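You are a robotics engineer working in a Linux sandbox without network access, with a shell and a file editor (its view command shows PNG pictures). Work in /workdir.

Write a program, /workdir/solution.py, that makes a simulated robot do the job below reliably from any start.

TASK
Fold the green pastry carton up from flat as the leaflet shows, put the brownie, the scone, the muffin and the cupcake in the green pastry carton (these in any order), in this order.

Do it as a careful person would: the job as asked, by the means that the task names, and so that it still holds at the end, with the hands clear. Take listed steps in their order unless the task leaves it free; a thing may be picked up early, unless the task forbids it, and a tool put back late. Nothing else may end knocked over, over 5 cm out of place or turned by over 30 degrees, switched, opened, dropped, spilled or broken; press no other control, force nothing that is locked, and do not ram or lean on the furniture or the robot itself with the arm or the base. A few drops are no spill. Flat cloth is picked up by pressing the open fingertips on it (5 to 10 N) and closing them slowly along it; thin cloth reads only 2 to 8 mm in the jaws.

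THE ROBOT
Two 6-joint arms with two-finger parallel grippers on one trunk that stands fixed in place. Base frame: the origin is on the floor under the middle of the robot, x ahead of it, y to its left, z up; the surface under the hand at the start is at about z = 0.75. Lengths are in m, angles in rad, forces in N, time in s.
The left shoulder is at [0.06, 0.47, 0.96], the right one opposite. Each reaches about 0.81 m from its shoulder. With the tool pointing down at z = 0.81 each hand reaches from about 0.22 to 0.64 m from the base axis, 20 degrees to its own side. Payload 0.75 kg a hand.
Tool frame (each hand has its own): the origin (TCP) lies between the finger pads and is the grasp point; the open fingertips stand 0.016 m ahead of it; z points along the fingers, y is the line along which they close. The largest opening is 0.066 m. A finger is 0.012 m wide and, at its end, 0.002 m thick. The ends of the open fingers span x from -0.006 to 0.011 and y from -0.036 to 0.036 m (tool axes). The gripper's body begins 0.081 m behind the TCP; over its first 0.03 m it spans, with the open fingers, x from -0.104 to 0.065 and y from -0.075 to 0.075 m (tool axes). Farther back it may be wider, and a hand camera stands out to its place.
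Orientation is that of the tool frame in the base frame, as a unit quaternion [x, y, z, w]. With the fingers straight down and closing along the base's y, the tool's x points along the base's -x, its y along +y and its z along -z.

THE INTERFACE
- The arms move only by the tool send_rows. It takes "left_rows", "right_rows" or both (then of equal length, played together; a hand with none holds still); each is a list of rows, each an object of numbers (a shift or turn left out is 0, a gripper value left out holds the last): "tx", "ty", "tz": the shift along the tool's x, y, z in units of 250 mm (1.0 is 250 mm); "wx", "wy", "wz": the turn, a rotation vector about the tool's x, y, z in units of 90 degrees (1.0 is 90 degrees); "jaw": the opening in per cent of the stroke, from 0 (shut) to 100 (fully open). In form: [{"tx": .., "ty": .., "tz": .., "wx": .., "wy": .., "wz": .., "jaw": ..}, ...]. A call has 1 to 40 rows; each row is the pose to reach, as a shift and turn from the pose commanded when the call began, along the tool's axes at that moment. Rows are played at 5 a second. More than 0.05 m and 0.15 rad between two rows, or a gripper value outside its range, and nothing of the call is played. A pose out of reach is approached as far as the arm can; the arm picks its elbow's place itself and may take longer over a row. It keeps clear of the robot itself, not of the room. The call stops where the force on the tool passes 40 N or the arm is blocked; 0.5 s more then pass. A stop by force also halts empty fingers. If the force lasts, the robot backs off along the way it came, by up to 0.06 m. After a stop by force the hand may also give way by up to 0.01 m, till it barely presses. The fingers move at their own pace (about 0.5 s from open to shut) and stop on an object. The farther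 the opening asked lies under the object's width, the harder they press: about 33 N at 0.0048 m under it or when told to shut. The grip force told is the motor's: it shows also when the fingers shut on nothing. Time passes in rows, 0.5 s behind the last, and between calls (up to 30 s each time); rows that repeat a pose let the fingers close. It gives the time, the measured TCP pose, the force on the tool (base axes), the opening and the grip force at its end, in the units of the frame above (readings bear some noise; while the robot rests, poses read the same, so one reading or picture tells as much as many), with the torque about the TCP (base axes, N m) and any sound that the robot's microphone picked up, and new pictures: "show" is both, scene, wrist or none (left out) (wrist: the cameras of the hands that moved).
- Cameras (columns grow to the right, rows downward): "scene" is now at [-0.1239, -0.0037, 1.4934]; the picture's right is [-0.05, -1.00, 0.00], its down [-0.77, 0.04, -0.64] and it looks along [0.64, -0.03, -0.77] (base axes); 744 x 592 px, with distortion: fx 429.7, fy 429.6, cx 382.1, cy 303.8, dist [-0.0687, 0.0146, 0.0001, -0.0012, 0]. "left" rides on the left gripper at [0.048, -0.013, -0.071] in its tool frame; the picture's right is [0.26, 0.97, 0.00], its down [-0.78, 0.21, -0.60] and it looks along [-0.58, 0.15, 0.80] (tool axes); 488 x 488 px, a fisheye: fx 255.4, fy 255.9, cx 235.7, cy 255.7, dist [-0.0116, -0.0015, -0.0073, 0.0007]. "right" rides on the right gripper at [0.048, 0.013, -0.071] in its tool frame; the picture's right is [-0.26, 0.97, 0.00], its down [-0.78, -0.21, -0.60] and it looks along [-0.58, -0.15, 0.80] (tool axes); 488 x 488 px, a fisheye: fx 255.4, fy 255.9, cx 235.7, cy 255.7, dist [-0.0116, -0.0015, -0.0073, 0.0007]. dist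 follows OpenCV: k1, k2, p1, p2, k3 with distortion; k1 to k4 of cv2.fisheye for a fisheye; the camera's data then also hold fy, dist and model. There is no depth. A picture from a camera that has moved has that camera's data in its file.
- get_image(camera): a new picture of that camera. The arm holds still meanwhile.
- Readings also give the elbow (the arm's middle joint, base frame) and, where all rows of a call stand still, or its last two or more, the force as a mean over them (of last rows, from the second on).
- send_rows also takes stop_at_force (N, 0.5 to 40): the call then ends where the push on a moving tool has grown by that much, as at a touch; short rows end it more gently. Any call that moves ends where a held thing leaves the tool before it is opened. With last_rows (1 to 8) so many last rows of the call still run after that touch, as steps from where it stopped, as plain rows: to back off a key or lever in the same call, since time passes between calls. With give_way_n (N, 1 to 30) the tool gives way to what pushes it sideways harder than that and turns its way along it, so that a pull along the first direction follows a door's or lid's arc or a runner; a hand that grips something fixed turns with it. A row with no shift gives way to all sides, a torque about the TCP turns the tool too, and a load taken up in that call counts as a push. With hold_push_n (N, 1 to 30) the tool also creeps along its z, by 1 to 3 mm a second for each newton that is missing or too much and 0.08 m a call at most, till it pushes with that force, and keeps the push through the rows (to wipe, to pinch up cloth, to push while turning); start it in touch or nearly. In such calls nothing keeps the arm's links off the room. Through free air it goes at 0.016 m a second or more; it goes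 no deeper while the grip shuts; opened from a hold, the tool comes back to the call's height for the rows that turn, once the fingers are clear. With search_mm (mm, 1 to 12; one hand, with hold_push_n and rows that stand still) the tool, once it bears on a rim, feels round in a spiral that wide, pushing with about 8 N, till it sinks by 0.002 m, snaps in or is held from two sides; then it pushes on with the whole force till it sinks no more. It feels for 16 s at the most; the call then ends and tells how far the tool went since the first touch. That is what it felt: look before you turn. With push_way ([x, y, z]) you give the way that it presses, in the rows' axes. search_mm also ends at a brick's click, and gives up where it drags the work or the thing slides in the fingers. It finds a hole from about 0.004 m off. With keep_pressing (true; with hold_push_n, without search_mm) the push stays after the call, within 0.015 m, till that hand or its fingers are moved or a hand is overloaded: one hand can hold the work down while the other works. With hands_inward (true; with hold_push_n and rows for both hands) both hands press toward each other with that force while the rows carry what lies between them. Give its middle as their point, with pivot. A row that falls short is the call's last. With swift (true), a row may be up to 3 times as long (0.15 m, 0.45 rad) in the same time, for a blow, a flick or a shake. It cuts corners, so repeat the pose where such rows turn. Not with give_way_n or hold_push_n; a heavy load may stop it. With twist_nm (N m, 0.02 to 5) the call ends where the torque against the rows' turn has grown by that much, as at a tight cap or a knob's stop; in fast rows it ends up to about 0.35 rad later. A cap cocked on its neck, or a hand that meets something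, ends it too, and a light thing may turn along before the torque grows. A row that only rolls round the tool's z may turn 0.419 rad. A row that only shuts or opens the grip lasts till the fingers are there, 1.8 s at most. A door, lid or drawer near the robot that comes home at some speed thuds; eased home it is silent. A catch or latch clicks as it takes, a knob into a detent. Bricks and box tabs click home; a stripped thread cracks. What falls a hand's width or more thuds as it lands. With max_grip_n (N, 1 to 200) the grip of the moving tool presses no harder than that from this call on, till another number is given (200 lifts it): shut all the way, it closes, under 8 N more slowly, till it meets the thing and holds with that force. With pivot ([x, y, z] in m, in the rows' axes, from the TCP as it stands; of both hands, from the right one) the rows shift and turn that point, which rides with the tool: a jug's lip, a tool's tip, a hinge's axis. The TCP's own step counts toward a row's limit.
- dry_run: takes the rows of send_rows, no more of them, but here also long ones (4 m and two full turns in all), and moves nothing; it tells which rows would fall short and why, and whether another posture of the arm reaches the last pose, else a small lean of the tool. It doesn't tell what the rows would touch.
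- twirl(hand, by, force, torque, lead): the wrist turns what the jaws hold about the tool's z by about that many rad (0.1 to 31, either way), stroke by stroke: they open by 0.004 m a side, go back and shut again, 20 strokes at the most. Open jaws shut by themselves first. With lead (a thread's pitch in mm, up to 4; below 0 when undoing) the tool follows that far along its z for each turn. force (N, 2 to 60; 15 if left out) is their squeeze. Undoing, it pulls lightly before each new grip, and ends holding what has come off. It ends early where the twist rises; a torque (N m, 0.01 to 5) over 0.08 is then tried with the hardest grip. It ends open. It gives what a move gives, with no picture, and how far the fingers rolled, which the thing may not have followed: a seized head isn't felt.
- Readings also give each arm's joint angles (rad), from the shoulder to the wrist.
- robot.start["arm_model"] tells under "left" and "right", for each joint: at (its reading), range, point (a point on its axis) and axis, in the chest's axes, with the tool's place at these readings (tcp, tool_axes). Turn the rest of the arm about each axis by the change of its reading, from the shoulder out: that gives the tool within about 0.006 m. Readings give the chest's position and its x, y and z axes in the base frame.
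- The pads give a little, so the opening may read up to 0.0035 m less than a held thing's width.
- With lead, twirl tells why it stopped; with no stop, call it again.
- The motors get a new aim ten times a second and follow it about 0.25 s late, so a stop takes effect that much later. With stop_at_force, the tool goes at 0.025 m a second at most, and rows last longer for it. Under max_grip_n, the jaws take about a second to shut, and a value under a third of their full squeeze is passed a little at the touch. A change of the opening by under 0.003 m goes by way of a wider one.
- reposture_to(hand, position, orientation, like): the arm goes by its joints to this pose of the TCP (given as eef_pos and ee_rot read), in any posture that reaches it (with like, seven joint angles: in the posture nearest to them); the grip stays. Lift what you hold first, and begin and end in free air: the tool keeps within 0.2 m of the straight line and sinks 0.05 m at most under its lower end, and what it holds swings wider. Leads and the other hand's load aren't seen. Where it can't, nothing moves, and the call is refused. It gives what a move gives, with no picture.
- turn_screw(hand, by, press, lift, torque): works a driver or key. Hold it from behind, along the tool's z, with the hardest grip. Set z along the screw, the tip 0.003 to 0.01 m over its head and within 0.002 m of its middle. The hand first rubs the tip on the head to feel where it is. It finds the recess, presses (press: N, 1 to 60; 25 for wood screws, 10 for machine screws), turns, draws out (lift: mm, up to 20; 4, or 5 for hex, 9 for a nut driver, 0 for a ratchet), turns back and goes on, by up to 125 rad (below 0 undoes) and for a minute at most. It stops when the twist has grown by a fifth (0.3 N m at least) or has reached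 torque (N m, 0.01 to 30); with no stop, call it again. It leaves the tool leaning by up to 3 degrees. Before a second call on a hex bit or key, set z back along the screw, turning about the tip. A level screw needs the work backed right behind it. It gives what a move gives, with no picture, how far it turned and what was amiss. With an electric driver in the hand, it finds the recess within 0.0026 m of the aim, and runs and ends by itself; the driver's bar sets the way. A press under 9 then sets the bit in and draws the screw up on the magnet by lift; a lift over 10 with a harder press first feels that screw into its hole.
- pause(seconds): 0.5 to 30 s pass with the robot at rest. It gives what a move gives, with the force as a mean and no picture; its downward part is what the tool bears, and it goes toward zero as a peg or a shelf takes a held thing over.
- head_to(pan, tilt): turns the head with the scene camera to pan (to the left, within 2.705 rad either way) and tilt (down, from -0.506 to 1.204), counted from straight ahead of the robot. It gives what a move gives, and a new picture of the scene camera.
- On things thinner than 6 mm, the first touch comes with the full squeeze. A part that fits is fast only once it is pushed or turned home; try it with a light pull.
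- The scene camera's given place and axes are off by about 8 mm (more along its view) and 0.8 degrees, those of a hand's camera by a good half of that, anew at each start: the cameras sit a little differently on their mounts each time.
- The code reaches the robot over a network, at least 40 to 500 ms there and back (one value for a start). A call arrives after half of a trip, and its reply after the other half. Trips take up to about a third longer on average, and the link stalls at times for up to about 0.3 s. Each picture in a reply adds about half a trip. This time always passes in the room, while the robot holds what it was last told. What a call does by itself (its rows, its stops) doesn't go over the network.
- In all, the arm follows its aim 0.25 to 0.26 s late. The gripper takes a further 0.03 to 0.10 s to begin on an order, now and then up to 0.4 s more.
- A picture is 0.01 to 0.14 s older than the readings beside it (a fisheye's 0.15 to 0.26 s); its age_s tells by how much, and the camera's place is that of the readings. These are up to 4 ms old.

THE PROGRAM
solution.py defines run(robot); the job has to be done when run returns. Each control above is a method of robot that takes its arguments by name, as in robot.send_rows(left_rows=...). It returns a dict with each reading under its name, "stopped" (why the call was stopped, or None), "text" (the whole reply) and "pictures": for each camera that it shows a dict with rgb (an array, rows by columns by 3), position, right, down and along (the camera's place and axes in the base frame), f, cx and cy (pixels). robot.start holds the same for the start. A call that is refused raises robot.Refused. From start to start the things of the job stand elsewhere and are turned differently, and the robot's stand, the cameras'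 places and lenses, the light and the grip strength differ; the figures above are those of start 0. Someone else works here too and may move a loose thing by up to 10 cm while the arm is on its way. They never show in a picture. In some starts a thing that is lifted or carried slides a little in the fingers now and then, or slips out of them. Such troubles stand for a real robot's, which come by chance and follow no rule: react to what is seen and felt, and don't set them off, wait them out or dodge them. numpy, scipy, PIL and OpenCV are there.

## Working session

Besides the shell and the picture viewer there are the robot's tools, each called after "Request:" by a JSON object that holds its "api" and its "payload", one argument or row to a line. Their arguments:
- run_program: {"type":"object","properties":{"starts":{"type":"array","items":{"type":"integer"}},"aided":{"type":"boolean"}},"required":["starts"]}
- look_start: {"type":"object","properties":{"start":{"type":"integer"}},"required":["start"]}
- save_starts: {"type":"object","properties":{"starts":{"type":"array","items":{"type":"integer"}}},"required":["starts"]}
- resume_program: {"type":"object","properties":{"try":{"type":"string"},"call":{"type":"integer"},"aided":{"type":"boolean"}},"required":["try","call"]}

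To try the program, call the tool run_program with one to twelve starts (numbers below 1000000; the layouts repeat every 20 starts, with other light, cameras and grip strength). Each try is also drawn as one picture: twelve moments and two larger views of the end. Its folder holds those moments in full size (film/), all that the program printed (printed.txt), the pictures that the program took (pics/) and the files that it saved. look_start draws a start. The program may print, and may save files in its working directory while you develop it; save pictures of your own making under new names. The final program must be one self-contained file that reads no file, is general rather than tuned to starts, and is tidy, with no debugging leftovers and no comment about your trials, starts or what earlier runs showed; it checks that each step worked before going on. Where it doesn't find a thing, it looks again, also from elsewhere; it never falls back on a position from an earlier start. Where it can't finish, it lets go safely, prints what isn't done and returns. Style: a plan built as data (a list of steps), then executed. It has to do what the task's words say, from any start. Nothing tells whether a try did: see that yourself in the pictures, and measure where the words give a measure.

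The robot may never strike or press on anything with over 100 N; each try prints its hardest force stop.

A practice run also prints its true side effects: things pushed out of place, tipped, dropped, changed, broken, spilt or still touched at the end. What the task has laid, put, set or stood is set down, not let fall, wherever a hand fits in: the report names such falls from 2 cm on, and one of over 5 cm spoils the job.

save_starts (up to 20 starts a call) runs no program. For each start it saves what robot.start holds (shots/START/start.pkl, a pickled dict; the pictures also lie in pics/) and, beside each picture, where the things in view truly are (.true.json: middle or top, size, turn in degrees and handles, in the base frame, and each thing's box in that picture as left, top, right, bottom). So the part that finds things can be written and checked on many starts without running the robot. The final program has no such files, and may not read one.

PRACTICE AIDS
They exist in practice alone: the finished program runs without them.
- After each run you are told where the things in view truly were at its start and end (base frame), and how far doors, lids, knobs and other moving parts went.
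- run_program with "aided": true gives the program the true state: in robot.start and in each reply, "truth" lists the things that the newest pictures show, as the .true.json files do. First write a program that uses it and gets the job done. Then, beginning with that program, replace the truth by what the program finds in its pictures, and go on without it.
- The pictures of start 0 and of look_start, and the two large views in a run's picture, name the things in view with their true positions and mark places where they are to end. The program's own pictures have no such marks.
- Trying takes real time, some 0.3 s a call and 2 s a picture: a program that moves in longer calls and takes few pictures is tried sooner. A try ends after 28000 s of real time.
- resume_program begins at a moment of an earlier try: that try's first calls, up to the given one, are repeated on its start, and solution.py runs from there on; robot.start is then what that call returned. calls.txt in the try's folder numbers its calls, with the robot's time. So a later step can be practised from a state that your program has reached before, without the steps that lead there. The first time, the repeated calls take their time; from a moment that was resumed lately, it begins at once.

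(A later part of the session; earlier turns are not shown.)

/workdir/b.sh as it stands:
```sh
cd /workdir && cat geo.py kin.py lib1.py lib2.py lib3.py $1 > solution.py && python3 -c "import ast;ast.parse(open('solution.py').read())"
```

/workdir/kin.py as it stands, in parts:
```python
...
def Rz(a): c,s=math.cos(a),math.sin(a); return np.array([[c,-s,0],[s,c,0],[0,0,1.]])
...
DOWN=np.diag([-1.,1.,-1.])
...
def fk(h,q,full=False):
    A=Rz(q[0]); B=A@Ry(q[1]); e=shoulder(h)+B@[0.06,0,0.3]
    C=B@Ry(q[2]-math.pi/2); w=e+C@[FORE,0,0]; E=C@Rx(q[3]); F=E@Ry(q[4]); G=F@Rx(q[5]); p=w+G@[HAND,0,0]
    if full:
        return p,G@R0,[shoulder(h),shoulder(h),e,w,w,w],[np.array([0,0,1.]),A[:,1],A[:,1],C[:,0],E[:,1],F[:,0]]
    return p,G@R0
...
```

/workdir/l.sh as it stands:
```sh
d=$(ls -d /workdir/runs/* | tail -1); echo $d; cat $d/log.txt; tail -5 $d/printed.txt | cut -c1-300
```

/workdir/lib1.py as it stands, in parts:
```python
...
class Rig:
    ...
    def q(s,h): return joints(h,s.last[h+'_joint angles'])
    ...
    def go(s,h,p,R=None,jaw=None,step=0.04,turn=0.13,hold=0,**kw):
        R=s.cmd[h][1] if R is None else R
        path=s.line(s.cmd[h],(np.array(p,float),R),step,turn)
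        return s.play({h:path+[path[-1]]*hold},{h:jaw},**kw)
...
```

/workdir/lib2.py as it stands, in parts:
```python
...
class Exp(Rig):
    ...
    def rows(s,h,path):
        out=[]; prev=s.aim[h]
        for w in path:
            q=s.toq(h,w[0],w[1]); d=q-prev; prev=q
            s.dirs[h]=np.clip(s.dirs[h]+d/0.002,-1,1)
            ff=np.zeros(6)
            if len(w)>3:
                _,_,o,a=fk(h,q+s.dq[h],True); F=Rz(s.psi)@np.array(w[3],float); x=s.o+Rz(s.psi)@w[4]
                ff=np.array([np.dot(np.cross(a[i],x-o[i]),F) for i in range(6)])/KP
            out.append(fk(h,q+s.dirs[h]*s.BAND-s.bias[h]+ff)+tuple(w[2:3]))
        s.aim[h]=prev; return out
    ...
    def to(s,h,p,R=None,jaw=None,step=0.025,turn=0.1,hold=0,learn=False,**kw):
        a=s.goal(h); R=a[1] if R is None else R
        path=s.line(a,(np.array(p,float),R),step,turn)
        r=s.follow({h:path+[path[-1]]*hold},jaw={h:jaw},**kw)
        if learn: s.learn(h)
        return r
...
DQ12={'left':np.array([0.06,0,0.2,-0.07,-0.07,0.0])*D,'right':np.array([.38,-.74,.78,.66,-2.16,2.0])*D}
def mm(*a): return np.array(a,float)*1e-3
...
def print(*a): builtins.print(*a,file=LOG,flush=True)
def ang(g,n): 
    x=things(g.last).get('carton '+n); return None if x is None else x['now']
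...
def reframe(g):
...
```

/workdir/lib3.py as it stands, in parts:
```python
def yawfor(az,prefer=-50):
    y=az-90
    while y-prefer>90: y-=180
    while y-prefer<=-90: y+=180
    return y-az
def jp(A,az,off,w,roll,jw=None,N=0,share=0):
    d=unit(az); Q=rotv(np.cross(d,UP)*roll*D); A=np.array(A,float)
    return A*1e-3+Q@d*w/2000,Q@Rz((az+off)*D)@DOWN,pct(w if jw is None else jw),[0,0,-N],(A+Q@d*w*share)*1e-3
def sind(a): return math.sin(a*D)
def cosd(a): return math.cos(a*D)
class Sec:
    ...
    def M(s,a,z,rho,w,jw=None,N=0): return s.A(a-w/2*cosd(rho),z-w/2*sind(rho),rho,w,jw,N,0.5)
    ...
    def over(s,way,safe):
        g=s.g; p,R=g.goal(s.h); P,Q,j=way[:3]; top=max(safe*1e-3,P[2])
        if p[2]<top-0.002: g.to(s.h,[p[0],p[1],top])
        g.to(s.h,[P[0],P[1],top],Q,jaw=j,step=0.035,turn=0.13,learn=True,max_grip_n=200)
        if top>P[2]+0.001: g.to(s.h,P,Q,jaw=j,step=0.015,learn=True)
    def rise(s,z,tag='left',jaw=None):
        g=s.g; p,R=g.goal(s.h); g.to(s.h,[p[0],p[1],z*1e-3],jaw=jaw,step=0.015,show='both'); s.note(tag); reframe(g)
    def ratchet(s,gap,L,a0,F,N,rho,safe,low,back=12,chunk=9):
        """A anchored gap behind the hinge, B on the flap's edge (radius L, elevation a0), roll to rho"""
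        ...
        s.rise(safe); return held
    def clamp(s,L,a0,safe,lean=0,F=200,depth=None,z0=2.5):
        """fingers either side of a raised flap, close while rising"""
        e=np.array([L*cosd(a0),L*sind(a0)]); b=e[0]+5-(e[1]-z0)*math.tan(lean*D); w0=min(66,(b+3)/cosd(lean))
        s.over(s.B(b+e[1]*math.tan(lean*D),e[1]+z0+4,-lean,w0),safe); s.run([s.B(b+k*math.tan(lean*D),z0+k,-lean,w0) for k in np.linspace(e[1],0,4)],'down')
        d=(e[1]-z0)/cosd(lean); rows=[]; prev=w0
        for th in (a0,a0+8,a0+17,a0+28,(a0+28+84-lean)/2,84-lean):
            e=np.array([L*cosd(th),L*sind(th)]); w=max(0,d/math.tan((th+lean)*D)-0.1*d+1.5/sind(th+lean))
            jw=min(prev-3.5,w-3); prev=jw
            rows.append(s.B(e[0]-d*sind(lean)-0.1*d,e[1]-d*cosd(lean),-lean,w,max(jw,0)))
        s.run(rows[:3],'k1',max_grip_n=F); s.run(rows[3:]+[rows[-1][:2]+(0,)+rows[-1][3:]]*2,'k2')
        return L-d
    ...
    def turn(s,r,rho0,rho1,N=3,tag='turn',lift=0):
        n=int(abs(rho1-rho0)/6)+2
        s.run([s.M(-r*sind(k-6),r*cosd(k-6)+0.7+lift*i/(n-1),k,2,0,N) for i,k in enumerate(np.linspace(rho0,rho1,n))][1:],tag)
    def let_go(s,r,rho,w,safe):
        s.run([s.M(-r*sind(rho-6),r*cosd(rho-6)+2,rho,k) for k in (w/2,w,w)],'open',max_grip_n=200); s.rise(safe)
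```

View /workdir/v/a.png

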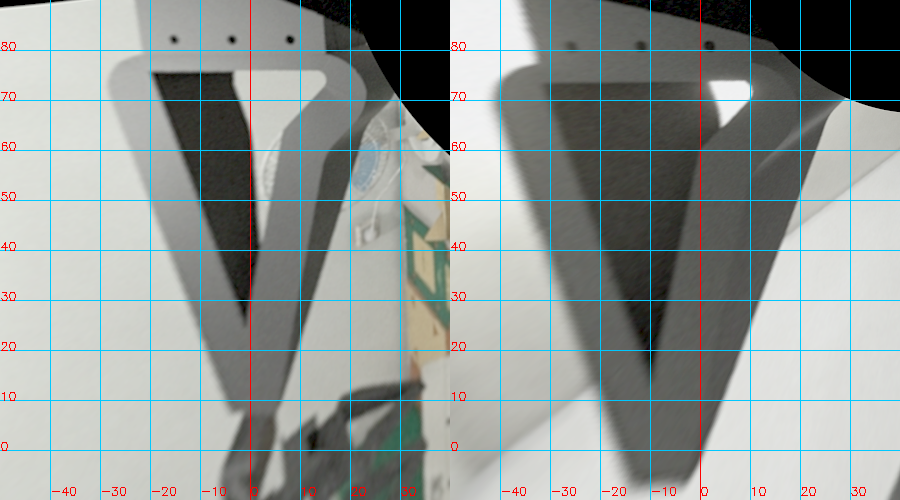

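```bash
cd /workdir && cat > t11.py <<'E'
exec(open('geo.py').read()); exec(open('kin.py').read())
from scipy.spatial import ConvexHull
pts=[]
for h in (0,70):
    for sx in (-1,1): pts+=[(sx*(5+0.31*h),0.105*h,h),(sx*(5+0.15*h),2+0.5*h,h)]
EQ=ConvexHull(pts).equations
def sd(P,tip,out,up):
    x=np.cross(out,up); q=(P-tip)@np.stack([x,out,up],1); return (q@EQ[:,:3].T+EQ[:,3]).max(1)
def poly(c,n=14):
    c=np.array(c,float); return np.vstack([a+(b-a)*np.linspace(0,1,n)[:,None] for a,b in zip(c,np.roll(c,-1,0))])
EAR=poly([(0,2.2),(53,2.2),(57,7),(57,24.5),(33.5,38),(0,41)]); EAR=np.vstack([EAR,[(a,b) for a in range(5,55,4) for b in range(4,30,4)]])
WALL=poly([(0,0),(0,42),(-80,42),(-80,0)],40)
# frame: x=n (inward), y=v, z up
def place(P,phi,tw):
    up=np.array([-math.cos(tw*D),0,math.sin(tw*D)]); nn=np.array([math.sin(tw*D),0,math.cos(tw*D)]); d=math.cos(phi*D)*np.array([0,1.,0])+math.sin(phi*D)*nn
    return P[:,:1]*d+P[:,1:]*up+[0,0,0.75]
def study(a,path,tw,zb=4,verbose=False):
    A=np.array([*a,1.5]); phi=0; ca=cw=cb=99; lev=99; ws=[]
    for i,b in enumerate(path):
        B=np.array([*b,zb]); d=B-A; w=np.linalg.norm(d); d/=w; up=np.array([0,0,1.])-d[2]*d; up/=np.linalg.norm(up); ws.append(w)
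        if i==0: c0=sd(place(EAR,0,tw),B,d,up).min()
        moved=False
        while sd(place(EAR,phi,tw),B,d,up).min()<0.75 and phi<170: phi+=1; moved=True
        s=sd(place(EAR,phi,tw),B,d,up); k=s.argmin()
        if moved: lev=min(lev,EAR[k,0])
        x=(sd(place(EAR,phi,tw),A,-d,up).min(),sd(place(WALL,0,tw),A,-d,up).min(),sd(place(WALL,0,tw),B,d,up).min())
        ca=min(ca,x[0]); cw=min(cw,x[1]); cb=min(cb,x[2])
        if verbose: print(np.round(b),'w %.0f az %.0f phi'%(w,math.atan2(d[1],d[0])/D),phi,'contact',EAR[k].round(),np.round(x))
    return dict(phi=phi,start=round(c0,1),Aear=round(ca,1),Awall=round(cw,1),Bwall=round(cb,1),lever=round(lev),wmax=round(max(ws)),wmin=round(min(ws)))
def mk(key,n=4):
    key=np.array(key,float); return np.vstack([a+(b-a)*(np.arange(n)/n)[:,None] for a,b in zip(key[:-1],key[1:])]+[key[-1:]])
if __name__=='__main__':
  for tw in (70,78,86):
    print(tw,'in',study((16,-24),mk([(-26,26),(0,36),(24,24),(34,4),(30,-14)]),tw,verbose=tw==78))
    print(tw,'out',study((40,52),mk([(-24,38),(0,34),(22,18),(30,2),(30,-12)]),tw,verbose=tw==78))
E
python3 t11.py
```

```text
70 in {'phi': 121, 'start': np.float64(3.1), 'Aear': np.float64(5.7), 'Awall': np.float64(0.5), 'Bwall': np.float64(19.7), 'lever': 39, 'wmax': 65, 'wmin': 17}
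70 out {'phi': 136, 'start': np.float64(8.2), 'Aear': np.float64(10.8), 'Awall': np.float64(49.6), 'Bwall': np.float64(14.3), 'lever': 21, 'wmax': 66, 'wmin': 38}
[-26.  26.] w 65 az 130 phi 0 contact [37. 36.] [29.  9. 33.]
[-20.  28.] w 63 az 124 phi 0 contact [39. 35.] [29.  9. 32.]
[-13.  31.] w 62 az 118 phi 10 contact [41. 34.] [29.  9. 32.]
[-6. 34.] w 62 az 111 phi 20 contact [43. 33.] [28.  8. 33.]
[ 0. 36.] w 62 az 105 phi 28 contact [46. 31.] [27.  8. 35.]
[ 6. 33.] w 58 az 100 phi 37 contact [46. 31.] [26.  7. 31.]
[12. 30.] w 54 az 94 phi 47 contact [48. 30.] [25.  7. 29.]
[18. 27.] w 51 az 88 phi 56 contact [49. 28.] [23.  7. 27.]
[24. 24.] w 49 az 81 phi 65 contact [52. 28.] [21.  6. 27.]
[26. 19.] w 44 az 76 phi 72 contact [52. 28.] [19.  6. 25.]
[29. 14.] w 40 az 71 phi 80 contact [53. 28.] [17.  5. 22.]
[32.  9.] w 37 az 65 phi 87 contact [53. 28.] [17.  3. 21.]
[34.  4.] w 33 az 57 phi 95 contact [53. 24.] [15.  1. 22.]
[33. -0.] w 29 az 54 phi 101 contact [53. 27.] [14. -0. 20.]
[32. -5.] w 25 az 50 phi 108 contact [53. 27.] [12. -1. 19.]
[ 31. -10.] w 21 az 44 phi 115 contact [53. 28.] [10. -3. 19.]
[ 30. -14.] w 17 az 36 phi 123 contact [53. 28.] [ 8. -4. 19.]
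78 in {'phi': 123, 'start': np.float64(6.1), 'Aear': np.float64(7.5), 'Awall': np.float64(-4.3), 'Bwall': np.float64(19.1), 'lever': 41, 'wmax': 65, 'wmin': 17}
[-24.  38.] w 66 az -168 phi 0 contact [13. 40.] [39. 50. 23.]
[-18.  37.] w 60 az -165 phi 0 contact [15. 40.] [39. 51. 20.]
[-12.  36.] w 54 az -163 phi 0 contact [21. 39.] [38. 53. 18.]
[-6. 35.] w 49 az -160 phi 20 contact [21. 39.] [22. 55. 18.]
[ 0. 34.] w 44 az -156 phi 39 contact [23. 39.] [11. 57. 16.]
[ 6. 30.] w 41 az -147 phi 58 contact [26. 39.] [10. 61. 10.]
[11. 26.] w 39 az -138 phi 71 contact [31. 38.] [19. 63. 13.]
[16. 22.] w 38 az -128 phi 89 contact [23. 39.] [34. 65. 14.]
[22. 18.] w 39 az -118 phi 99 contact [31. 38.] [50. 64. 12.]
[24. 14.] w 41 az -113 phi 104 contact [35. 37.] [57. 62. 15.]
[26. 10.] w 44 az -108 phi 109 contact [34. 38.] [62. 61. 18.]
[28.  6.] w 48 az -105 phi 117 contact [23. 39.] [60. 60. 20.]
[30.  2.] w 51 az -101 phi 124 contact [28. 38.] [58. 58. 21.]
[30. -2.] w 54 az -101 phi 129 contact [31. 38.] [58. 58. 21.]
[30. -5.] w 58 az -100 phi 134 contact [34. 38.] [58. 57. 21.]
[30. -8.] w 61 az -99 phi 138 contact [35. 37.] [57. 57. 21.]
[ 30. -12.] w 65 az -99 phi 140 contact [37. 36.] [57. 57. 21.]
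78 out {'phi': 140, 'start': np.float64(12.3), 'Aear': np.float64(10.3), 'Awall': np.float64(49.6), 'Bwall': np.float64(9.9), 'lever': 21, 'wmax': 66, 'wmin': 38}
86 in {'phi': 124, 'start': np.float64(9.5), 'Aear': np.float64(7.5), 'Awall': np.float64(-8.6), 'Bwall': np.float64(16.6), 'lever': 39, 'wmax': 65, 'wmin': 17}
86 out {'phi': 146, 'start': np.float64(16.7), 'Aear': np.float64(7.6), 'Awall': np.float64(49.6), 'Bwall': np.float64(8.6), 'lever': 15, 'wmax': 66, 'wmin': 38}
```

```bash
cd /workdir && python3 - <<'E'
s=open('lib2.py').read()
s=s.replace("out.append(fk(h,q+s.dirs[h]*s.BAND-s.bias[h]+ff)","k=1-0.55*min(1,abs(w[3][2])/12) if len(w)>3 else 1\n            out.append(fk(h,q+s.dirs[h]*s.BAND*[1,k,k,1,1,1]-s.bias[h]+ff)")
open('lib2.py','w').write(s)
E
cat >> lib3.py <<'E'
def sweep(g,su,sv,names,N=10):
    s=Sec(g,(0,0),90,names); at=lambda n,v: np.array([su*(61-n),sv*(98.5+v)]); a=at(40,52); A=(*a,0.5)
    key=np.array([(-23,39),(-12,36),(0,34),(11,26),(22,18),(26,10),(30,2),(30,-5),(30,-11)],float)
    ds=[at(*k)-a for k in key]; az=np.unwrap([math.atan2(d[1],d[0]) for d in ds])/D; ws=[float(np.hypot(*d)) for d in ds]; off=yawfor(az[4])
    pose=lambda i,z=0.5,n=N: jp((*a,z),az[i],off,ws[i],math.asin(3.5/ws[i])/D,None,n)
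    s.over(pose(0,52,0),60); s.run([pose(0,z,0) for z in (40,28,16,6,1)]+[pose(0,0.5,N*k) for k in (0.5,1,1)],'land')
    def path(idx):
        rows=[]
        for i,j in zip(idx[:-1],idx[1:]):
            n=int(abs(az[j]-az[i])/5)+1
            for k in np.arange(1,n+1)/n:
                w=ws[i]+(ws[j]-ws[i])*k; rows.append(jp(A,az[i]+(az[j]-az[i])*k,off,w,math.asin(3.5/w)/D,None,N))
        return rows
    s.run(path([0,1,2,3,4]),'e1'); s.run(path([4,5,6,7,8]),'e2'); s.run(path([8,7,6,5,4,3])+[pose(3,3,0)]); s.rise(62)
def fold_by_clamp(s,L,name,rho,safe,N=3):
    r=s.clamp(L,ang(s.g,name) if isinstance(name,str) else name,safe)
    if s.w()<4:
        s.turn(r,0,rho/2,N); s.turn(r,rho/2,rho,N); s.turn(r,rho,-8,0,None)
    s.let_go(r,-8 if s.w()<4 else 0,36,safe)
def long_walls(g):
    for su,nm in ((1,'back'),(-1,'front')):
        az=0 if su>0 else 180; names=[nm+' wall',f'left {nm} ear']
        for k in range(3):
            print('ear',nm); s=Sec(g,(su*77,98.5),90,names)
            if s.ratchet(5,57,0,5,14,40,60,7,chunk=17): break
        for k in range(3):
            e=ang(g,names[1]); hh=28*sind(e); print('ear edge',nm); s=Sec(g,(su*61,98.5+28*cosd(e)),az,names)
            s.ratchet(21,math.hypot(38.5,hh),math.atan2(hh,38.5)/D+ang(g,names[0]),6,20,40,60,25,chunk=13)
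            if ang(g,names[0])>17: break
    for su,nm in ((1,'back'),(-1,'front')):
        az=0 if su>0 else 180; names=[nm+' wall',f'left {nm} ear','front wall' if su>0 else 'back wall']
        for rho in (16,38):
            print('clamp',nm); fold_by_clamp(Sec(g,(su*61,0),az,names),42.2,names[0],rho,60)
def ears(g):
    for su,sv in ((-1,1),(1,1),(-1,-1),(1,-1)):
        nm='back' if su>0 else 'front'; print('sweep',su,sv)
        sweep(g,su,sv,[f"{'left' if sv>0 else 'right'} {nm} ear",nm+' wall'])
def endnames(sv):
    e='left' if sv>0 else 'right'
    return [e+' outer wall',e+' wall top',e+' inner wall',e+' front ear',e+' back ear','front wall','back wall']
E
cat > e4.py <<'E'
def run(robot):
    g=Exp(robot,DQ12); g.psi=5.4*D; h='left'
    g.go('right',[0.33,-0.35,1.05],DOWN); g.aim['right']=g.q('right')
    B=Rz(-90*D)@DOWN
    g.to(h,mm(0,0,90),B,jaw=100,learn=True); g.to(h,mm(0,0,40),learn=True,show='both')
    long_walls(g); ears(g)
    g.to(h,mm(0,0,110),B,jaw=100,learn=True,show='both'); print('calls',g.calls)
E
sh b.sh e4.py
```

```text
(no output)
```

Request:
{"api": "run_program", "payload": {
  "starts": [12],
  "aided": true
}}

```text
start 12: the program ran to its end; ended at 251 s after 105 calls; force stops 0; side effects: none; picture: runs/023_start12/film.png
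truly, at the start (base frame, m): green pastry carton middle [0.384, 0.145, 0.751], turned -85.0 degrees; brownie middle [0.436, -0.225, 0.767], turned -79.0 degrees; green pastry carton inside top [0.388, 0.146, 0.752], turned -85.0 degrees; scone middle [0.347, -0.241, 0.77], turned -69.0 degrees; muffin middle [0.331, -0.153, 0.776], turned -64.0 degrees; cupcake middle [0.419, -0.136, 0.78], turned -74.0 degrees; green pastry carton front wall middle [0.303, 0.138, 0.751], turned to 0.0 degrees (shut 90.0, open 0.0); steel platter middle [0.383, -0.189, 0.755], turned -79.0 degrees; green pastry carton right front ear middle [0.316, 0.014, 0.751], turned to 0.0 degrees (shut 90.0, open 0.0); green pastry carton right outer wall middle [0.396, 0.024, 0.751], turned to 0.0 degrees (shut 90.0, open 0.0); green pastry carton right wall top middle [0.398, 0.001, 0.751], turned to 0.0 degrees (shut 90.0, open 0.0); green pastry carton back wall middle [0.466, 0.153, 0.751], turned to -0.0 degrees (shut 90.0, open 0.0); green pastry carton right inner wall middle [0.4, -0.022, 0.751], turned to 0.0 degrees (shut 90.0, open 0.0); green pastry carton right back ear middle [0.476, 0.029, 0.751], turned to 0.0 degrees (shut 90.0, open 0.0); green pastry carton left front ear middle [0.292, 0.262, 0.751], turned to 0.0 degrees (shut 90.0, open 0.0); green pastry carton left outer wall middle [0.373, 0.267, 0.751], turned to 0.0 degrees (shut 90.0, open 0.0)
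truly, at the end (base frame, m): green pastry carton middle [0.328, 0.124, 0.751], turned -81.0 degrees; brownie middle [0.436, -0.225, 0.767], turned -79.0 degrees; green pastry carton inside top [0.332, 0.124, 0.752], turned -81.0 degrees; scone middle [0.347, -0.241, 0.77], turned -69.0 degrees; muffin middle [0.331, -0.153, 0.776], turned -64.0 degrees; cupcake middle [0.419, -0.136, 0.78], turned -74.0 degrees; green pastry carton front wall middle [0.258, 0.112, 0.77], turned to 62.3 degrees (shut 90.0, open 0.0); green pastry carton back wall middle [0.407, 0.137, 0.758], turned to 20.2 degrees (shut 90.0, open 0.0); green pastry carton left front ear middle [0.262, 0.224, 0.779], turned to 64.6 degrees (shut 90.0, open 0.0); green pastry carton right front ear middle [0.298, 0.008, 0.78], turned to 66.9 degrees (shut 90.0, open 0.0); green pastry carton left outer wall middle [0.308, 0.244, 0.751], turned to -0.0 degrees (shut 90.0, open 0.0); green pastry carton right outer wall middle [0.348, 0.003, 0.751], turned to -0.0 degrees (shut 90.0, open 0.0); green pastry carton left back ear middle [0.385, 0.259, 0.761], turned to 7.6 degrees (shut 90.0, open 0.0); green pastry carton left wall top middle [0.304, 0.267, 0.751], turned to -0.1 degrees (shut 90.0, open 0.0); green pastry carton right back ear middle [0.427, 0.014, 0.757], turned to -0.8 degrees (shut 90.0, open 0.0); green pastry carton right wall top middle [0.351, -0.02, 0.751], turned to 0.1 degrees (shut 90.0, open 0.0)
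truly, parts that move: green pastry carton front wall turns from 90 (shut) to 0 (open) degrees: 0 at the start, 0 to 121.1 on the way, 62.3 at the end; green pastry carton right front ear turns from 90 (shut) to 0 (open) degrees: 0 at the start, -1.2 to 128.4 on the way, 66.9 at the end; green pastry carton right outer wall turns from 90 (shut) to 0 (open) degrees: 0 at the start, -0.1 to 1.1 on the way, -0 at the end; green pastry carton right wall top turns from 90 (shut) to 0 (open) degrees: 0 at the start, -0.4 to 0.5 on the way, 0.1 at the end; green pastry carton back wall turns from 90 (shut) to 0 (open) degrees: -0 at the start, -0 to 63.2 on the way, 20.2 at the end; green pastry carton right inner wall turns from 90 (shut) to 0 (open) degrees: 0 at the start, -0.1 to 0.5 on the way, 0.3 at the end; green pastry carton right back ear turns from 90 (shut) to 0 (open) degrees: 0 at the start, -0.8 to 0.3 on the way, -0.8 at the end; green pastry carton left front ear turns from 90 (shut) to 0 (open) degrees: 0 at the start, 0 to 124.6 on the way, 64.6 at the end
```

```bash
sh /workdir/l.sh
```

```text
/workdir/runs/023_start12
ear back
  pinch  #8 [0/10] A -4,1 t-1 r7 w61.4 g6 F-4,5,16 c-1,2,1 y-0
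  roll   #9 [0/26] A -4,1 t1 r22 w60.5 g3 F-3,8,16 c0,2,1 y-0
  roll   #10 [0/42] A -4,2 t0 r37 w59.2 g5 F-5,11,22 c1,1,1 y1
  left   #13 [0/14] A -4,49 t1 r16 w64.8 g0 F-2,-0,-6 c0,-8,1 y-0
ear edge back
  pinch  #17 [0/14] A -20,0 t-0 r2 w58.3 g5 F3,-3,19 c0,0,1 y0
  roll   #18 [14/25] A -21,0 t0 r15 w56.7 g5 F8,-4,14 c0,0,10 y0
  roll   #19 [30/32] A -20,1 t0 r27 w51.8 g5 F5,-2,14 c0,1,19 y0
  roll   #20 [44/36] A -20,2 t0 r39 w46.5 g5 F5,0,19 c0,2,21 y0
STOP stopped in row 3 (left hand): the held thing left the tool; the commanded pose is now the 
  left   #23 [20/18] A -21,51 t1 r16 w56.1 g0 F-2,0,-6 c-12,-2,1 y2
ear front
  pinch  #27 [-0/10] A -5,1 t1 r7 w60.5 g5 F-3,4,19 c0,1,1 y0
  roll   #28 [-0/27] A -5,2 t1 r23 w59.5 g4 F-3,8,20 c0,1,1 y0
  roll   #29 [-0/44] A -5,2 t1 r39 w58.3 g4 F-3,10,24 c1,1,1 y1
  left   #32 [-0/17] A -3,49 t0 r16 w64.2 g0 F-1,0,-6 c3,-3,1 y1
ear edge front
  pinch  #36 [0/17] A -22,1 t-1 r2 w62.0 g5 F-1,2,21 c-1,0,1 y-0
  roll   #37 [15/28] A -22,1 t-2 r14 w59.5 g4 F-6,3,24 c-1,1,13 y-0
  roll   #38 [31/36] A -22,1 t-3 r26 w54.2 g4 F-10,2,26 c-1,2,20 y-0
  roll   #39 [47/38] A -22,1 t-4 r37 w48.0 g4 F-12,1,33 c-1,2,21 y-0
  left   #42 [22/20] A -21,50 t-1 r16 w59.8 g0 F-1,1,-5 c7,-4,1 y1
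clamp back
  down   #45 [20/18/22] A -1,12 t-2 r1 w47.4 g0 F-10,8,13 c0,0,1 y0
  k1     #46 [32/18/22] A 13,11 t0 r-0 w18.0 g7 F-2,-1,-3 c-3,0,1 y0
  k2     #47 [59/18/22] A 1,27 t1 r-0 w6.8 g13 F12,-9,-3 c-13,3,2 y0
  open   #48 [28/18/22] A -14,28 t2 r-0 w36.0 g0 F1,1,-6 c-23,4,1 y-1
  left   #49 [28/18/22] A -14,55 t2 r-0 w36.0 g0 F0,1,-5 c-23,4,1 y-1
clamp back
  down   #52 [28/18/22] A -4,4 t1 r0 w45.0 g0 F3,-2,3 c0,0,1 y-0
  k1     #53 [49/18/22] A 11,15 t-0 r-0 w14.3 g8 F2,-2,-0 c-1,0,1 y-0
  k2     #54 [63/18/22] A 1,26 t-0 r-0 w6.2 g13 F10,-8,-1 c-10,0,1 y-0
  open   #55 [32/18/22] A -14,27 t-1 r-0 w36.0 g0 F5,-4,-5 c-18,-0,1 y-0
  left   #56 [32/18/22] A -17,55 t2 r-1 w36.0 g0 F0,2,-5 c-18,-0,1 y-0
clamp front
  down   #59 [22/20/32] A -1,4 t0 r-0 w46.8 g0 F0,-2,4 c0,0,1 y-0
  k1     #60 [40/20/32] A 14,15 t-0 r-0 w15.8 g9 F4,-6,-0 c3,1,1 y-0
  k2     #61 [88/20/32] A -0,31 t-1 r-0 w1.2 g21 F-6,7,1 c1,1,2 y-0
  turn   #62 [96/20/32] A -2,29 t-3 r8 w1.2 g21 F-7,6,4 c-1,2,1 y-1
  turn   #63 [104/20/32] A -6,29 t-3 r16 w1.2 g21 F-7,6,5 c-1,2,2 y-0
  open   #65 [56/20/32] A -13,32 t-3 r-8 w36.6 g0 F2,-5,-4 c7,1,1 y-0
  left   #66 [56/20/32] A -12,61 t-5 r-8 w36.6 g0 F-0,2,-6 c7,1,1 y-0
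clamp front
  down   #69 [56/20/32] A -5,2 t-0 r0 w31.6 g0 F1,-1,4 c0,0,1 y0
  k1     #70 [79/20/32] A 5,5 t-0 r0 w5.0 g1 F-2,1,-5 c-4,-1,3 y-1
  k2     #71 [87/20/32] A 3,8 t0 r0 w0.9 g21 F-2,1,-4 c-2,-2,4 y-1
  turn   #72 [105/20/32] A -1,8 t-1 r19 w1.2 g20 F-7,7,4 c2,-0,6 y-1
  turn   #73 [121/20/32] A -6,6 t-0 r37 w1.5 g21 F-9,7,8 c6,-1,5 y0
  open   #75 [66/15/32] A -15,12 t-1 r-8 w36.3 g0 F3,-3,-5 c-1,-1,1 y-1
  left   #76 [66/15/32] A -12,59 t-1 r-8 w36.3 g0 F0,1,-5 c-1,-1,1 y-1
sweep -1 1
  land   #79 [15/65] A 112,4 t52 r-1 w64.2 g0 F0,-1,10 c0,0,1 y-0
  e1     #80 [86/79] A 115,4 t31 r-4 w39.4 g1 F-2,5,15 c-2,-1,1 y2
  e2     #81 [125/68] A 92,3 t25 r-2 w64.8 g1 F-4,9,15 c-1,0,1 y2
  left   #83 [65/63] A 119,63 t37 r-3 w38.1 g0 F-2,1,-6 c-5,-6,1 y1
sweep 1 1
  land   #86 [-0/8] A 110,4 t-54 r-1 w64.5 g1 F4,-3,14 c-2,-3,1 y1
  e1     #87 [7/20] A 111,5 t-34 r-5 w37.5 g0 F6,-4,4 c-4,-1,1 y0
  e2     #88 [7/20] A 87,5 t-27 r-3 w63.9 g0 F-5,5,12 c-8,5,1 y0
  left   #90 [7/20] A 120,62 t-35 r-3 w38.4 g0 F-0,1,-5 c-8,1,1 y0
sweep -1 -1
  land   #93 [-1/63] A -176,4 t51 r0 w64.5 g0 F-3,8,14 c0,0,1 y-0
  e1     #94 [90/79] A -153,2 t28 r4 w39.1 g0 F3,-7,9 c-1,0,1 y-1
  e2     #95 [128/66] A -153,2 t23 r3 w64.8 g2 F8,-14,8 c2,-0,1 y-2
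  left   #97 [67/62] A -154,53 t35 r4 w38.7 g0 F1,1,-6 c-2,5,1 y-1
sweep 1 -1
  land   #100 [-0/10] A -176,3 t-53 r1 w65.1 g0 F-7,9,14 c-0,-1,1 y0
  e1     #101 [-1/20] A -148,2 t-36 r5 w37.2 g0 F1,3,15 c1,-0,1 y1
  e2     #102 [-1/20] A -150,2 t-31 r3 w63.5 g0 F10,-14,9 c-5,-6,1 y2
  left   #104 [-1/20] A -153,53 t-37 r4 w38.7 g0 F-0,-0,-5 c-5,1,1 y2
calls 105
```

```bash
cd /workdir
cat > t12.py <<'E'
exec(open('t11.py').read().split("if __name__")[0])
for a,key in (((43,47),[(-18,36),(0,34),(22,18),(29,2),(24,-15)]),((42,49),[(-19,38),(0,35),(22,19),(29,2),(26,-14)])):
  for tw in (72,80,88): print(a,tw,{k:float(v) for k,v in study(a,mk(key),tw).items()})
E
python3 t12.py
python3 - <<'E'
s=open('/workdir/lib3.py').read()
a=s.index("    def clamp(s"); b=s.index("def sweep(")
s=s[:a]+'''    def clamp(s,L,a0,safe,depth=16,z0=2.5):
        """fingers either side of a raised flap, close while rising"""
        e=np.array([L*cosd(a0),L*sind(a0)]); z0=max(z0,e[1]-depth); b=e[0]+5; w0=min(66,b+3-0.6*(z0-2.5)/math.tan(a0*D))
        s.over(s.B(b,e[1]+8,0,w0),safe); s.run([s.B(b,k,0,w0) for k in np.linspace(e[1]+4,z0,4)]+[s.B(b,z0,0,w0)],'down')
        d=e[1]-z0; rows=[]; prev=w0
        for th in a0+(84-a0)*np.array([0,0.1,0.22,0.36,0.52,0.72,1]):
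            e=np.array([L*cosd(th),L*sind(th)]); w=max(0,d/math.tan(th*D)-0.1*d+1.5/sind(th))
            jw=max(0,min(prev-3.5,w-4)); prev=jw
            rows.append(s.B(e[0]-0.1*d,e[1]-d+(th-a0)/15,0,w,jw))
        z=L-d+4; s.run(rows+[s.M(1,z,0,2,0)]*2,'k',max_grip_n=200)
        while s.w()>2.5 and z<L+2: z+=4; s.run([s.M(1,z,0,2,0)]*3,'k+')
        return L-d+1
    def turn(s,r,rho0,rho1,N0,N1,tag='turn'):
        n=int(abs(rho1-rho0)/6)+2
        s.run([s.M(-r*sind(k-6),r*cosd(k-6)+0.7,k,2,0,N) for k,N in zip(np.linspace(rho0,rho1,n),np.linspace(N0,N1,n))],tag)
    def press(s,r,rho0,theta,N,rest,safe):
        def at(th,rho,w,N,up=0): return s.B((r+up)*cosd(th)+0.75*sind(th),(r+up)*sind(th)+1.5,rho,w,None,N)
        t0=84+rho0; ks=np.linspace(0,1,7)
        way=[(t0+(theta-t0)*k,rho0+(14-rho0)*k,4+21*k,N*(1-0.35*k)) for k in ks]
        s.run([at(*x) for x in way[:4]],'pd1'); s.run([at(*x) for x in way[4:]+way[-1:]],'pd2')
        s.run([at(theta+(rest-8-theta)*k,14*(1-k),25+10*k,N*0.65*max(0,1-2*k)) for k in ks[1:]],'back')
        s.rise(safe)
'''+s[b:]
a=s.index("def fold_by_clamp"); b=s.index("def long_walls")
s=s[:a]+'''def fold_by_clamp(s,L,a0,theta,safe,N=12):
    r=s.clamp(L,a0,safe)
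    if s.w()<4: s.turn(r,0,18,0,3,None); s.turn(r,24,37,5,N); s.press(r,37,theta,N,0.6*(theta-12),safe)
    else: s.run([s.M(5,L,0,36)]*3); s.rise(safe)
'''+s[b:]
s=s.replace("""        for rho in (16,38):
            print('clamp',nm); fold_by_clamp(Sec(g,(su*61,0),az,names),42.2,names[0],rho,60)""","""        for k in range(3):
            print('clamp',nm); fold_by_clamp(Sec(g,(su*61,0),az,names),42.2,ang(g,names[0]),150,60)
            if ang(g,names[0])>74: break""")
s=s.replace("a=at(40,52)","a=at(43,47)").replace("[(-23,39),(-12,36),(0,34),(11,26),(22,18),(26,10),(30,2),(30,-5),(30,-11)]","[(-18,36),(-9,35),(0,34),(11,26),(22,18),(26,10),(29,2),(27,-7),(24,-15)]")
s=s.replace("s.run(path([8,7,6,5,4,3])+[pose(3,3,0)])","s.run(path([8,7,6,5,4,3])+[pose(3,3,0)])")
s=s.replace("def long_walls(g):\n","def lift_walls(g):\n").replace("""            if ang(g,names[0])>17: break
""","""            if ang(g,names[0])>17: break
def long_walls(g):
""")
open('/workdir/lib3.py','w').write(s)
s=open('/workdir/lib2.py').read()
s+='''
def resumed(robot,psi=None):
    g=Exp(robot,DQ12); p,R=g.pose('left'); p=p+[0,0,0.02]
    g.last=robot.reposture_to(hand='left',position=list(map(float,p)),orientation=list(map(float,Rot.from_matrix(R).as_quat())),like=g.last['left_joint angles'])
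    g.cmd['left']=(p,R); g.aim['left']=g.q('left'); g.calls=1; g.last['truth']=robot.start['truth']; reframe(g)
    g.to('left',mm(0,0,100),Rz(-90*D)@DOWN,jaw=100,learn=True); g.to('left',mm(0,0,80),learn=True,show='both'); reframe(g); return g
'''
open('/workdir/lib2.py','w').write(s)
E
cat > e4.py <<'E'
def run(robot):
    g=resumed(robot); long_walls(g); ears(g)
    g.to('left',mm(0,0,110),Rz(-90*D)@DOWN,jaw=100,learn=True,show='both'); print('calls',g.calls)
E
sh b.sh e4.py
```

```text
(43, 47) 72 {'phi': 147.0, 'start': 4.7, 'Aear': 9.3, 'Awall': 50.0, 'Bwall': 12.5, 'lever': 21.0, 'wmax': 65.0, 'wmin': 36.0}
(43, 47) 80 {'phi': 155.0, 'start': 9.1, 'Aear': 6.6, 'Awall': 50.0, 'Bwall': 10.7, 'lever': 18.0, 'wmax': 65.0, 'wmin': 36.0}
(43, 47) 88 {'phi': 162.0, 'start': 13.7, 'Aear': 7.7, 'Awall': 50.0, 'Bwall': 6.0, 'lever': 13.0, 'wmax': 65.0, 'wmin': 36.0}
(42, 49) 72 {'phi': 143.0, 'start': 5.4, 'Aear': 10.0, 'Awall': 49.4, 'Bwall': 12.8, 'lever': 21.0, 'wmax': 65.0, 'wmin': 36.0}
(42, 49) 80 {'phi': 150.0, 'start': 10.1, 'Aear': 7.3, 'Awall': 49.4, 'Bwall': 11.6, 'lever': 18.0, 'wmax': 65.0, 'wmin': 36.0}
(42, 49) 88 {'phi': 157.0, 'start': 14.7, 'Aear': 7.8, 'Awall': 49.4, 'Bwall': 6.5, 'lever': 13.0, 'wmax': 65.0, 'wmin': 36.0}
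```

Request:
{"api": "resume_program", "payload": {
  "try": "runs/023_start12",
  "call": 42,
  "aided": true
}}

```text
start 12: the program ran to its end; ended at 307 s after 94 calls; force stops 0; side effects: pastry carton right front ear is still touched; pastry carton right side is still touched; picture: runs/024_start12/film.png
truly, at the start (base frame, m): green pastry carton middle [0.384, 0.145, 0.751], turned -85.0 degrees; brownie middle [0.436, -0.225, 0.767], turned -79.0 degrees; green pastry carton inside top [0.388, 0.146, 0.752], turned -85.0 degrees; scone middle [0.347, -0.241, 0.77], turned -69.0 degrees; muffin middle [0.331, -0.153, 0.776], turned -64.0 degrees; cupcake middle [0.419, -0.136, 0.78], turned -74.0 degrees; green pastry carton front wall middle [0.303, 0.138, 0.751], turned to 0.0 degrees (shut 90.0, open 0.0); steel platter middle [0.383, -0.189, 0.755], turned -79.0 degrees; green pastry carton right front ear middle [0.316, 0.014, 0.751], turned to 0.0 degrees (shut 90.0, open 0.0); green pastry carton right outer wall middle [0.396, 0.024, 0.751], turned to 0.0 degrees (shut 90.0, open 0.0); green pastry carton right wall top middle [0.398, 0.001, 0.751], turned to 0.0 degrees (shut 90.0, open 0.0); green pastry carton back wall middle [0.466, 0.153, 0.751], turned to -0.0 degrees (shut 90.0, open 0.0); green pastry carton right inner wall middle [0.4, -0.022, 0.751], turned to 0.0 degrees (shut 90.0, open 0.0); green pastry carton right back ear middle [0.476, 0.029, 0.751], turned to 0.0 degrees (shut 90.0, open 0.0); green pastry carton left front ear middle [0.292, 0.262, 0.751], turned to 0.0 degrees (shut 90.0, open 0.0); green pastry carton left outer wall middle [0.373, 0.267, 0.751], turned to 0.0 degrees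 (shut 90.0, open 0.0)
truly, at the end (base frame, m): green pastry carton middle [0.25, -0.066, 0.09], turned 137.0 degrees; brownie middle [0.436, -0.225, 0.767], turned -79.0 degrees; scone middle [0.347, -0.241, 0.77], turned -69.0 degrees; muffin middle [0.331, -0.153, 0.776], turned -64.0 degrees; cupcake middle [0.419, -0.136, 0.78], turned -74.0 degrees; steel platter middle [0.383, -0.189, 0.755], turned -79.0 degrees; order card middle [0.55, 0.0, 0.75], turned -88.0 degrees; ink pad middle [0.549, -0.155, 0.757], turned -90.0 degrees; sponge middle [0.58, -0.37, 0.766]; ink pad lid middle [0.621, -0.155, 0.752], turned to 180.0 degrees (shut 0.0, open 180.0); marker pen middle [0.58, -0.27, 0.759], turned -2.0 degrees; open cake box middle [0.578, 0.152, 0.784], turned -93.0 degrees
truly, parts that move: green pastry carton front wall turns from 90 (shut) to 0 (open) degrees: 0 at the start, 0 to 46.8 on the way, 17 at the end; green pastry carton right front ear turns from 90 (shut) to 0 (open) degrees: 0 at the start, 0 to 0.3 on the way, 0.3 at the end; green pastry carton right outer wall turns from 90 (shut) to 0 (open) degrees: 0 at the start, 0 to 1 on the way, 0 at the end; green pastry carton right wall top turns from 90 (shut) to 0 (open) degrees: 0 at the start, -0.1 to 0.5 on the way, 0.5 at the end; green pastry carton back wall turns from 90 (shut) to 0 (open) degrees: -0 at the start, -0 to 143.6 on the way, 68.6 at the end; green pastry carton right inner wall turns from 90 (shut) to 0 (open) degrees: 0 at the start, -0.1 to 0 on the way, -0.1 at the end; green pastry carton right back ear turns from 90 (shut) to 0 (open) degrees: 0 at the start, -6.3 to 0 on the way, -0.9 at the end; green pastry carton left front ear turns from 90 (shut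) to 0 (open) degrees: 0 at the start, -0.5 to 44.2 on the way, 8.8 at the end
```

```bash
sh /workdir/l.sh
```

```text
/workdir/runs/024_start12
clamp back
  down   #6 [20/18/22] A 2,12 t-2 r1 w47.1 g0 F-8,6,13 c0,0,1 y0
  k      #7 [56/18/22] A -4,31 t-2 r-0 w6.2 g15 F12,-9,-3 c-19,-1,3 y-1
  k+     #8 [57/18/22] A -5,33 t-1 r-1 w5.9 g14 F2,-1,-4 c-20,0,4 y0
  k+     #9 [56/18/22] A -5,37 t-1 r-1 w5.6 g13 F0,1,-4 c-19,-1,6 y0
  k+     #10 [54/18/22] A -6,42 t-1 r-1 w5.6 g12 F-1,1,-5 c-19,-1,8 y0
  left   #12 [29/18/22] A -17,55 t-1 r-0 w36.6 g0 F-2,1,-6 c-23,-2,1 y0
clamp back
  down   #15 [29/18/22] A -3,7 t-2 r0 w42.5 g0 F1,-1,3 c0,0,1 y0
  k      #16 [87/18/22] A 2,28 t0 r-0 w1.2 g21 F10,-9,-3 c2,3,2 y-1
  turn   #18 [126/1/22] A -16,21 t1 r34 w1.2 g21 F7,-3,11 c1,2,1 y2
  pd1    #19 [91/10/22] A -37,2 t9 r23 w14.3 g0 F-0,2,-0 c-35,5,1 y1
  pd2    #20 [67/10/22] A -54,2 t6 r12 w24.8 g0 F-7,9,4 c-50,4,1 y1
  back   #21 [62/10/22] A -26,29 t1 r-0 w34.7 g0 F-10,8,2 c-39,3,1 y-1
  left   #22 [62/10/22] A -26,57 t1 r-0 w34.7 g0 F-1,-1,-5 c-39,3,1 y-1
clamp back
  down   #25 [62/10/22] A 3,23 t0 r-0 w21.7 g0 F1,-2,3 c0,0,1 y-0
  k      #26 [87/10/22] A -2,28 t3 r-1 w1.5 g5 F2,-1,-5 c-1,3,3 y-0
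  turn   #28 [134/0/22] A -21,17 t1 r34 w3.1 g7 F4,-4,10 c-1,2,1 y2
  pd1    #29 [142/-3/22] A -34,8 t5 r24 w15.2 g2 F0,1,5 c-3,3,1 y2
  pd2    #30 [144/-6/22] A -46,7 t5 r13 w26.0 g2 F-4,8,7 c-4,4,1 y2
  back   #31 [82/3/22] A -26,28 t1 r0 w35.0 g0 F-8,7,2 c-19,2,1 y-0
  left   #32 [82/3/22] A -27,56 t2 r-0 w35.0 g0 F-2,-1,-6 c-19,2,1 y-0
clamp front
  TEXT ["left hand out of reach, approached as far as the arm can: row 2 (row 2: the arm would meet the robot's body; short by 0.009 m and 0.0 rad)"]
STOP reach
  TEXT ["left hand out of reach, approached as far as the arm can: row 1 (row 1: the arm would meet the robot's body; short by 0.024 m and 0.017 rad)"]
STOP reach
  down   #35 [22/20/82] A -3,45 t-2 r-0 w47.1 g0 F-0,3,3 c0,0,1 y-0
  TEXT ["left hand out of reach, approached as far as the arm can: row 1 (row 1: the arm would meet the robot's body; short by 0.038 m and 0.017 rad)"]
STOP reach
  k      #36 [22/20/82] A 4,45 t-0 r-0 w31.9 g0 F1,-1,3 c0,0,1 y-0
  k+     #37 [22/20/82] A -0,41 t1 r-0 w0.0 g16 F-5,9,2 c0,0,1 y-0
  turn   #39 [22/20/82] A -27,11 t-15 r33 w0.0 g16 F-8,7,4 c0,0,1 y-0
  pd1    #40 [22/20/82] A -44,4 t-11 r23 w14.6 g0 F8,-7,-5 c0,0,1 y-0
  pd2    #41 [22/20/82] A -55,3 t-6 r13 w24.8 g0 F7,-7,-6 c0,0,1 y-0
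  back   #42 [22/20/82] A -29,32 t3 r0 w35.0 g0 F6,-10,-4 c0,0,1 y-0
  left   #43 [22/20/82] A -29,61 t1 r-0 w35.0 g0 F0,2,-6 c0,0,1 y-0
clamp front
  TEXT ["left hand out of reach, approached as far as the arm can: row 2 (row 2: the arm would meet the robot's body; short by 0.005 m and 0.0 rad)"]
STOP reach
  TEXT ["left hand out of reach, approached as far as the arm can: row 1 (row 1: the arm would meet the robot's body; short by 0.022 m and 0.017 rad)"]
STOP reach
  down   #46 [22/20/82] A -1,41 t2 r-0 w46.8 g0 F1,-2,4 c0,0,1 y-0
  TEXT ["left hand out of reach, approached as far as the arm can: row 1 (row 1: the arm would meet the robot's body; short by 0.038 m and 0.017 rad)"]
STOP reach
  k      #47 [22/20/82] A 7,41 t2 r-0 w31.9 g0 F-1,-0,2 c0,0,1 y-0
  k+     #48 [22/20/82] A -2,40 t-1 r-0 w0.0 g16 F-6,8,3 c0,0,1 y-0
  turn   #50 [22/20/82] A -28,15 t-20 r33 w0.0 g17 F-8,8,3 c0,0,1 y-0
  pd1    #51 [22/20/82] A -43,5 t-13 r23 w13.9 g0 F8,-7,-6 c0,0,1 y-0
  pd2    #52 [22/20/82] A -55,4 t-10 r13 w25.1 g0 F7,-7,-6 c0,0,1 y-0
  back   #53 [22/20/82] A -29,33 t-2 r-0 w35.0 g0 F4,-9,-4 c0,0,1 y-0
  left   #54 [22/20/82] A -29,62 t-3 r-0 w35.0 g0 F1,2,-5 c0,0,1 y-0
clamp front
  TEXT ["left hand out of reach, approached as far as the arm can: row 2 (row 2: the arm would meet the robot's body; short by 0.006 m and 0.0 rad)"]
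STOP reach
  TEXT ["left hand out of reach, approached as far as the arm can: row 1 (row 1: the arm would meet the robot's body; short by 0.024 m and 0.017 rad)"]
STOP reach
  down   #57 [22/20/82] A -4,43 t-1 r-0 w47.1 g0 F2,-0,3 c0,0,1 y-0
  TEXT ["left hand out of reach, approached as far as the arm can: row 1 (row 1: the arm would meet the robot's body; short by 0.043 m and 0.0 rad)"]
STOP reach
  k      #58 [22/20/82] A 4,43 t-1 r-0 w32.2 g0 F0,-2,4 c0,0,1 y-0
  k+     #59 [22/20/82] A -0,37 t-1 r0 w0.0 g16 F-6,8,2 c0,0,1 y-0
  turn   #61 [22/20/82] A -24,8 t-17 r33 w0.0 g16 F-7,7,3 c0,0,1 y-0
  pd1    #62 [22/20/82] A -38,2 t-10 r24 w13.9 g0 F6,-7,-3 c6,-4,1 y-0
  pd2    #63 [22/20/82] A -50,1 t-6 r14 w24.5 g0 F7,-6,-2 c14,-8,1 y-0
  back   #64 [22/20/82] A -25,30 t0 r0 w34.4 g0 F5,-9,-5 c16,-8,1 y-0
  left   #65 [22/20/82] A -24,58 t-2 r0 w34.4 g0 F1,1,-6 c16,-8,1 y-0
sweep -1 1
  land   #68 [-0/10] A 107,3 t48 r-1 w61.7 g0 F0,-1,10 c2,-5,1 y-1
  e1     #69 [8/16] A 113,4 t27 r-4 w36.0 g0 F1,1,14 c-1,-5,1 y0
  e2     #70 [8/16] A 86,4 t24 r-3 w65.7 g2 F-2,11,16 c2,-3,1 y0
  left   #72 [8/16] A 114,63 t36 r-3 w38.1 g0 F-1,1,-6 c-4,-8,1 y-2
sweep 1 1
  land   #75 [3/82] A 108,3 t-49 r-1 w62.3 g1 F-3,2,16 c0,0,1 y-0
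  e1     #76 [52/93] A 111,5 t-31 r-5 w36.0 g0 F2,-1,6 c-38,3,1 y-13
  e2     #77 [141/68] A 86,4 t-28 r-3 w66.0 g2 F-6,10,19 c-70,18,1 y-25
  left   #79 [74/69] A 118,62 t-35 r-3 w38.4 g0 F-1,2,-6 c-67,9,1 y-25
sweep -1 -1
  TEXT ["left hand out of reach, approached as far as the arm can: row 7 (row 7: the arm would meet the robot's body; short by 0.022 m and 0.017 rad)"]
STOP stopped in row 7 (left hand): the arm was blocked (arm near the robot's body); the command
  TEXT ["left hand out of reach, approached as far as the arm can: row 5 (row 5: the arm would meet the robot's body; short by 0.015 m and 0.0 rad)"]
STOP reach
  TEXT ["left hand out of reach, approached as far as the arm can: row 1 (row 1: the arm would meet the robot's body; short by 0.036 m and 0.017 rad)"]
STOP reach
  land   #82 [0/17] A -77,63 t16 r-0 w62.3 g0 F-3,9,1 c0,0,1 y0
  TEXT ["left hand out of reach, approached as far as the arm can: row 1 (row 1: the arm would meet the robot's body; short by 0.039 m and 0.035 rad)"]
STOP reach
  e1     #83 [0/17] A -73,62 t17 r-0 w53.3 g0 F-3,9,2 c0,0,1 y0
  TEXT ["left hand out of reach, approached as far as the arm can: row 1 (row 1: the arm would meet the robot's body; short by 0.01 m and 0.07 rad)"]
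STOP reach
  e2     #84 [0/17] A -68,59 t17 r-0 w37.2 g0 F-2,9,2 c0,0,1 y0
  TEXT ["left hand out of reach, approached as far as the arm can: row 2 (row 2: the arm would meet the robot's body; short by 0.011 m and 0.14 rad)"]
STOP stopped in row 2 (left hand): the arm was blocked (arm near the robot's body); the command
  left   #86 [0/17] A -80,68 t13 r-0 w56.4 g0 F-1,1,-5 c0,0,1 y0
sweep 1 -1
  TEXT ["left hand out of reach, approached as far as the arm can: row 7 (row 7: the arm would meet the robot's body; short by 0.005 m and 0.017 rad)"]
STOP reach
  land   #89 [-1/69] A -169,-2 t-49 r1 w62.3 g0 F0,-6,6 c-18,-5,-2 y4
  TEXT ["left hand out of reach, approached as far as the arm can: row 1 (row 1: the arm would meet the robot's body; short by 0.012 m and 0.035 rad)", 'heard: thud']
STOP reach
  e1     #90 [?/?] A -164,-2 t-49 r1 w53.3 g0 F-2,5,5 c58,-162,-660 y246
  TEXT ["left hand out of reach, approached as far as the arm can: row 1 (row 1: the arm would meet the robot's body; short by 0.005 m and 0.122 rad)"]
STOP reach
  e2     #91 [?/?] A -156,-2 t-50 r1 w39.4 g5 F-2,4,6 c58,-162,-660 y246
  TEXT ["left hand out of reach, approached as far as the arm can: row 1 (row 1: the arm would meet the robot's body; short by 0.005 m and 0.14 rad)"]
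STOP reach
  left   #93 [?/?] A -160,46 t-45 r3 w56.4 g0 F-1,0,-4 c58,-162,-660 y246
calls 94
```

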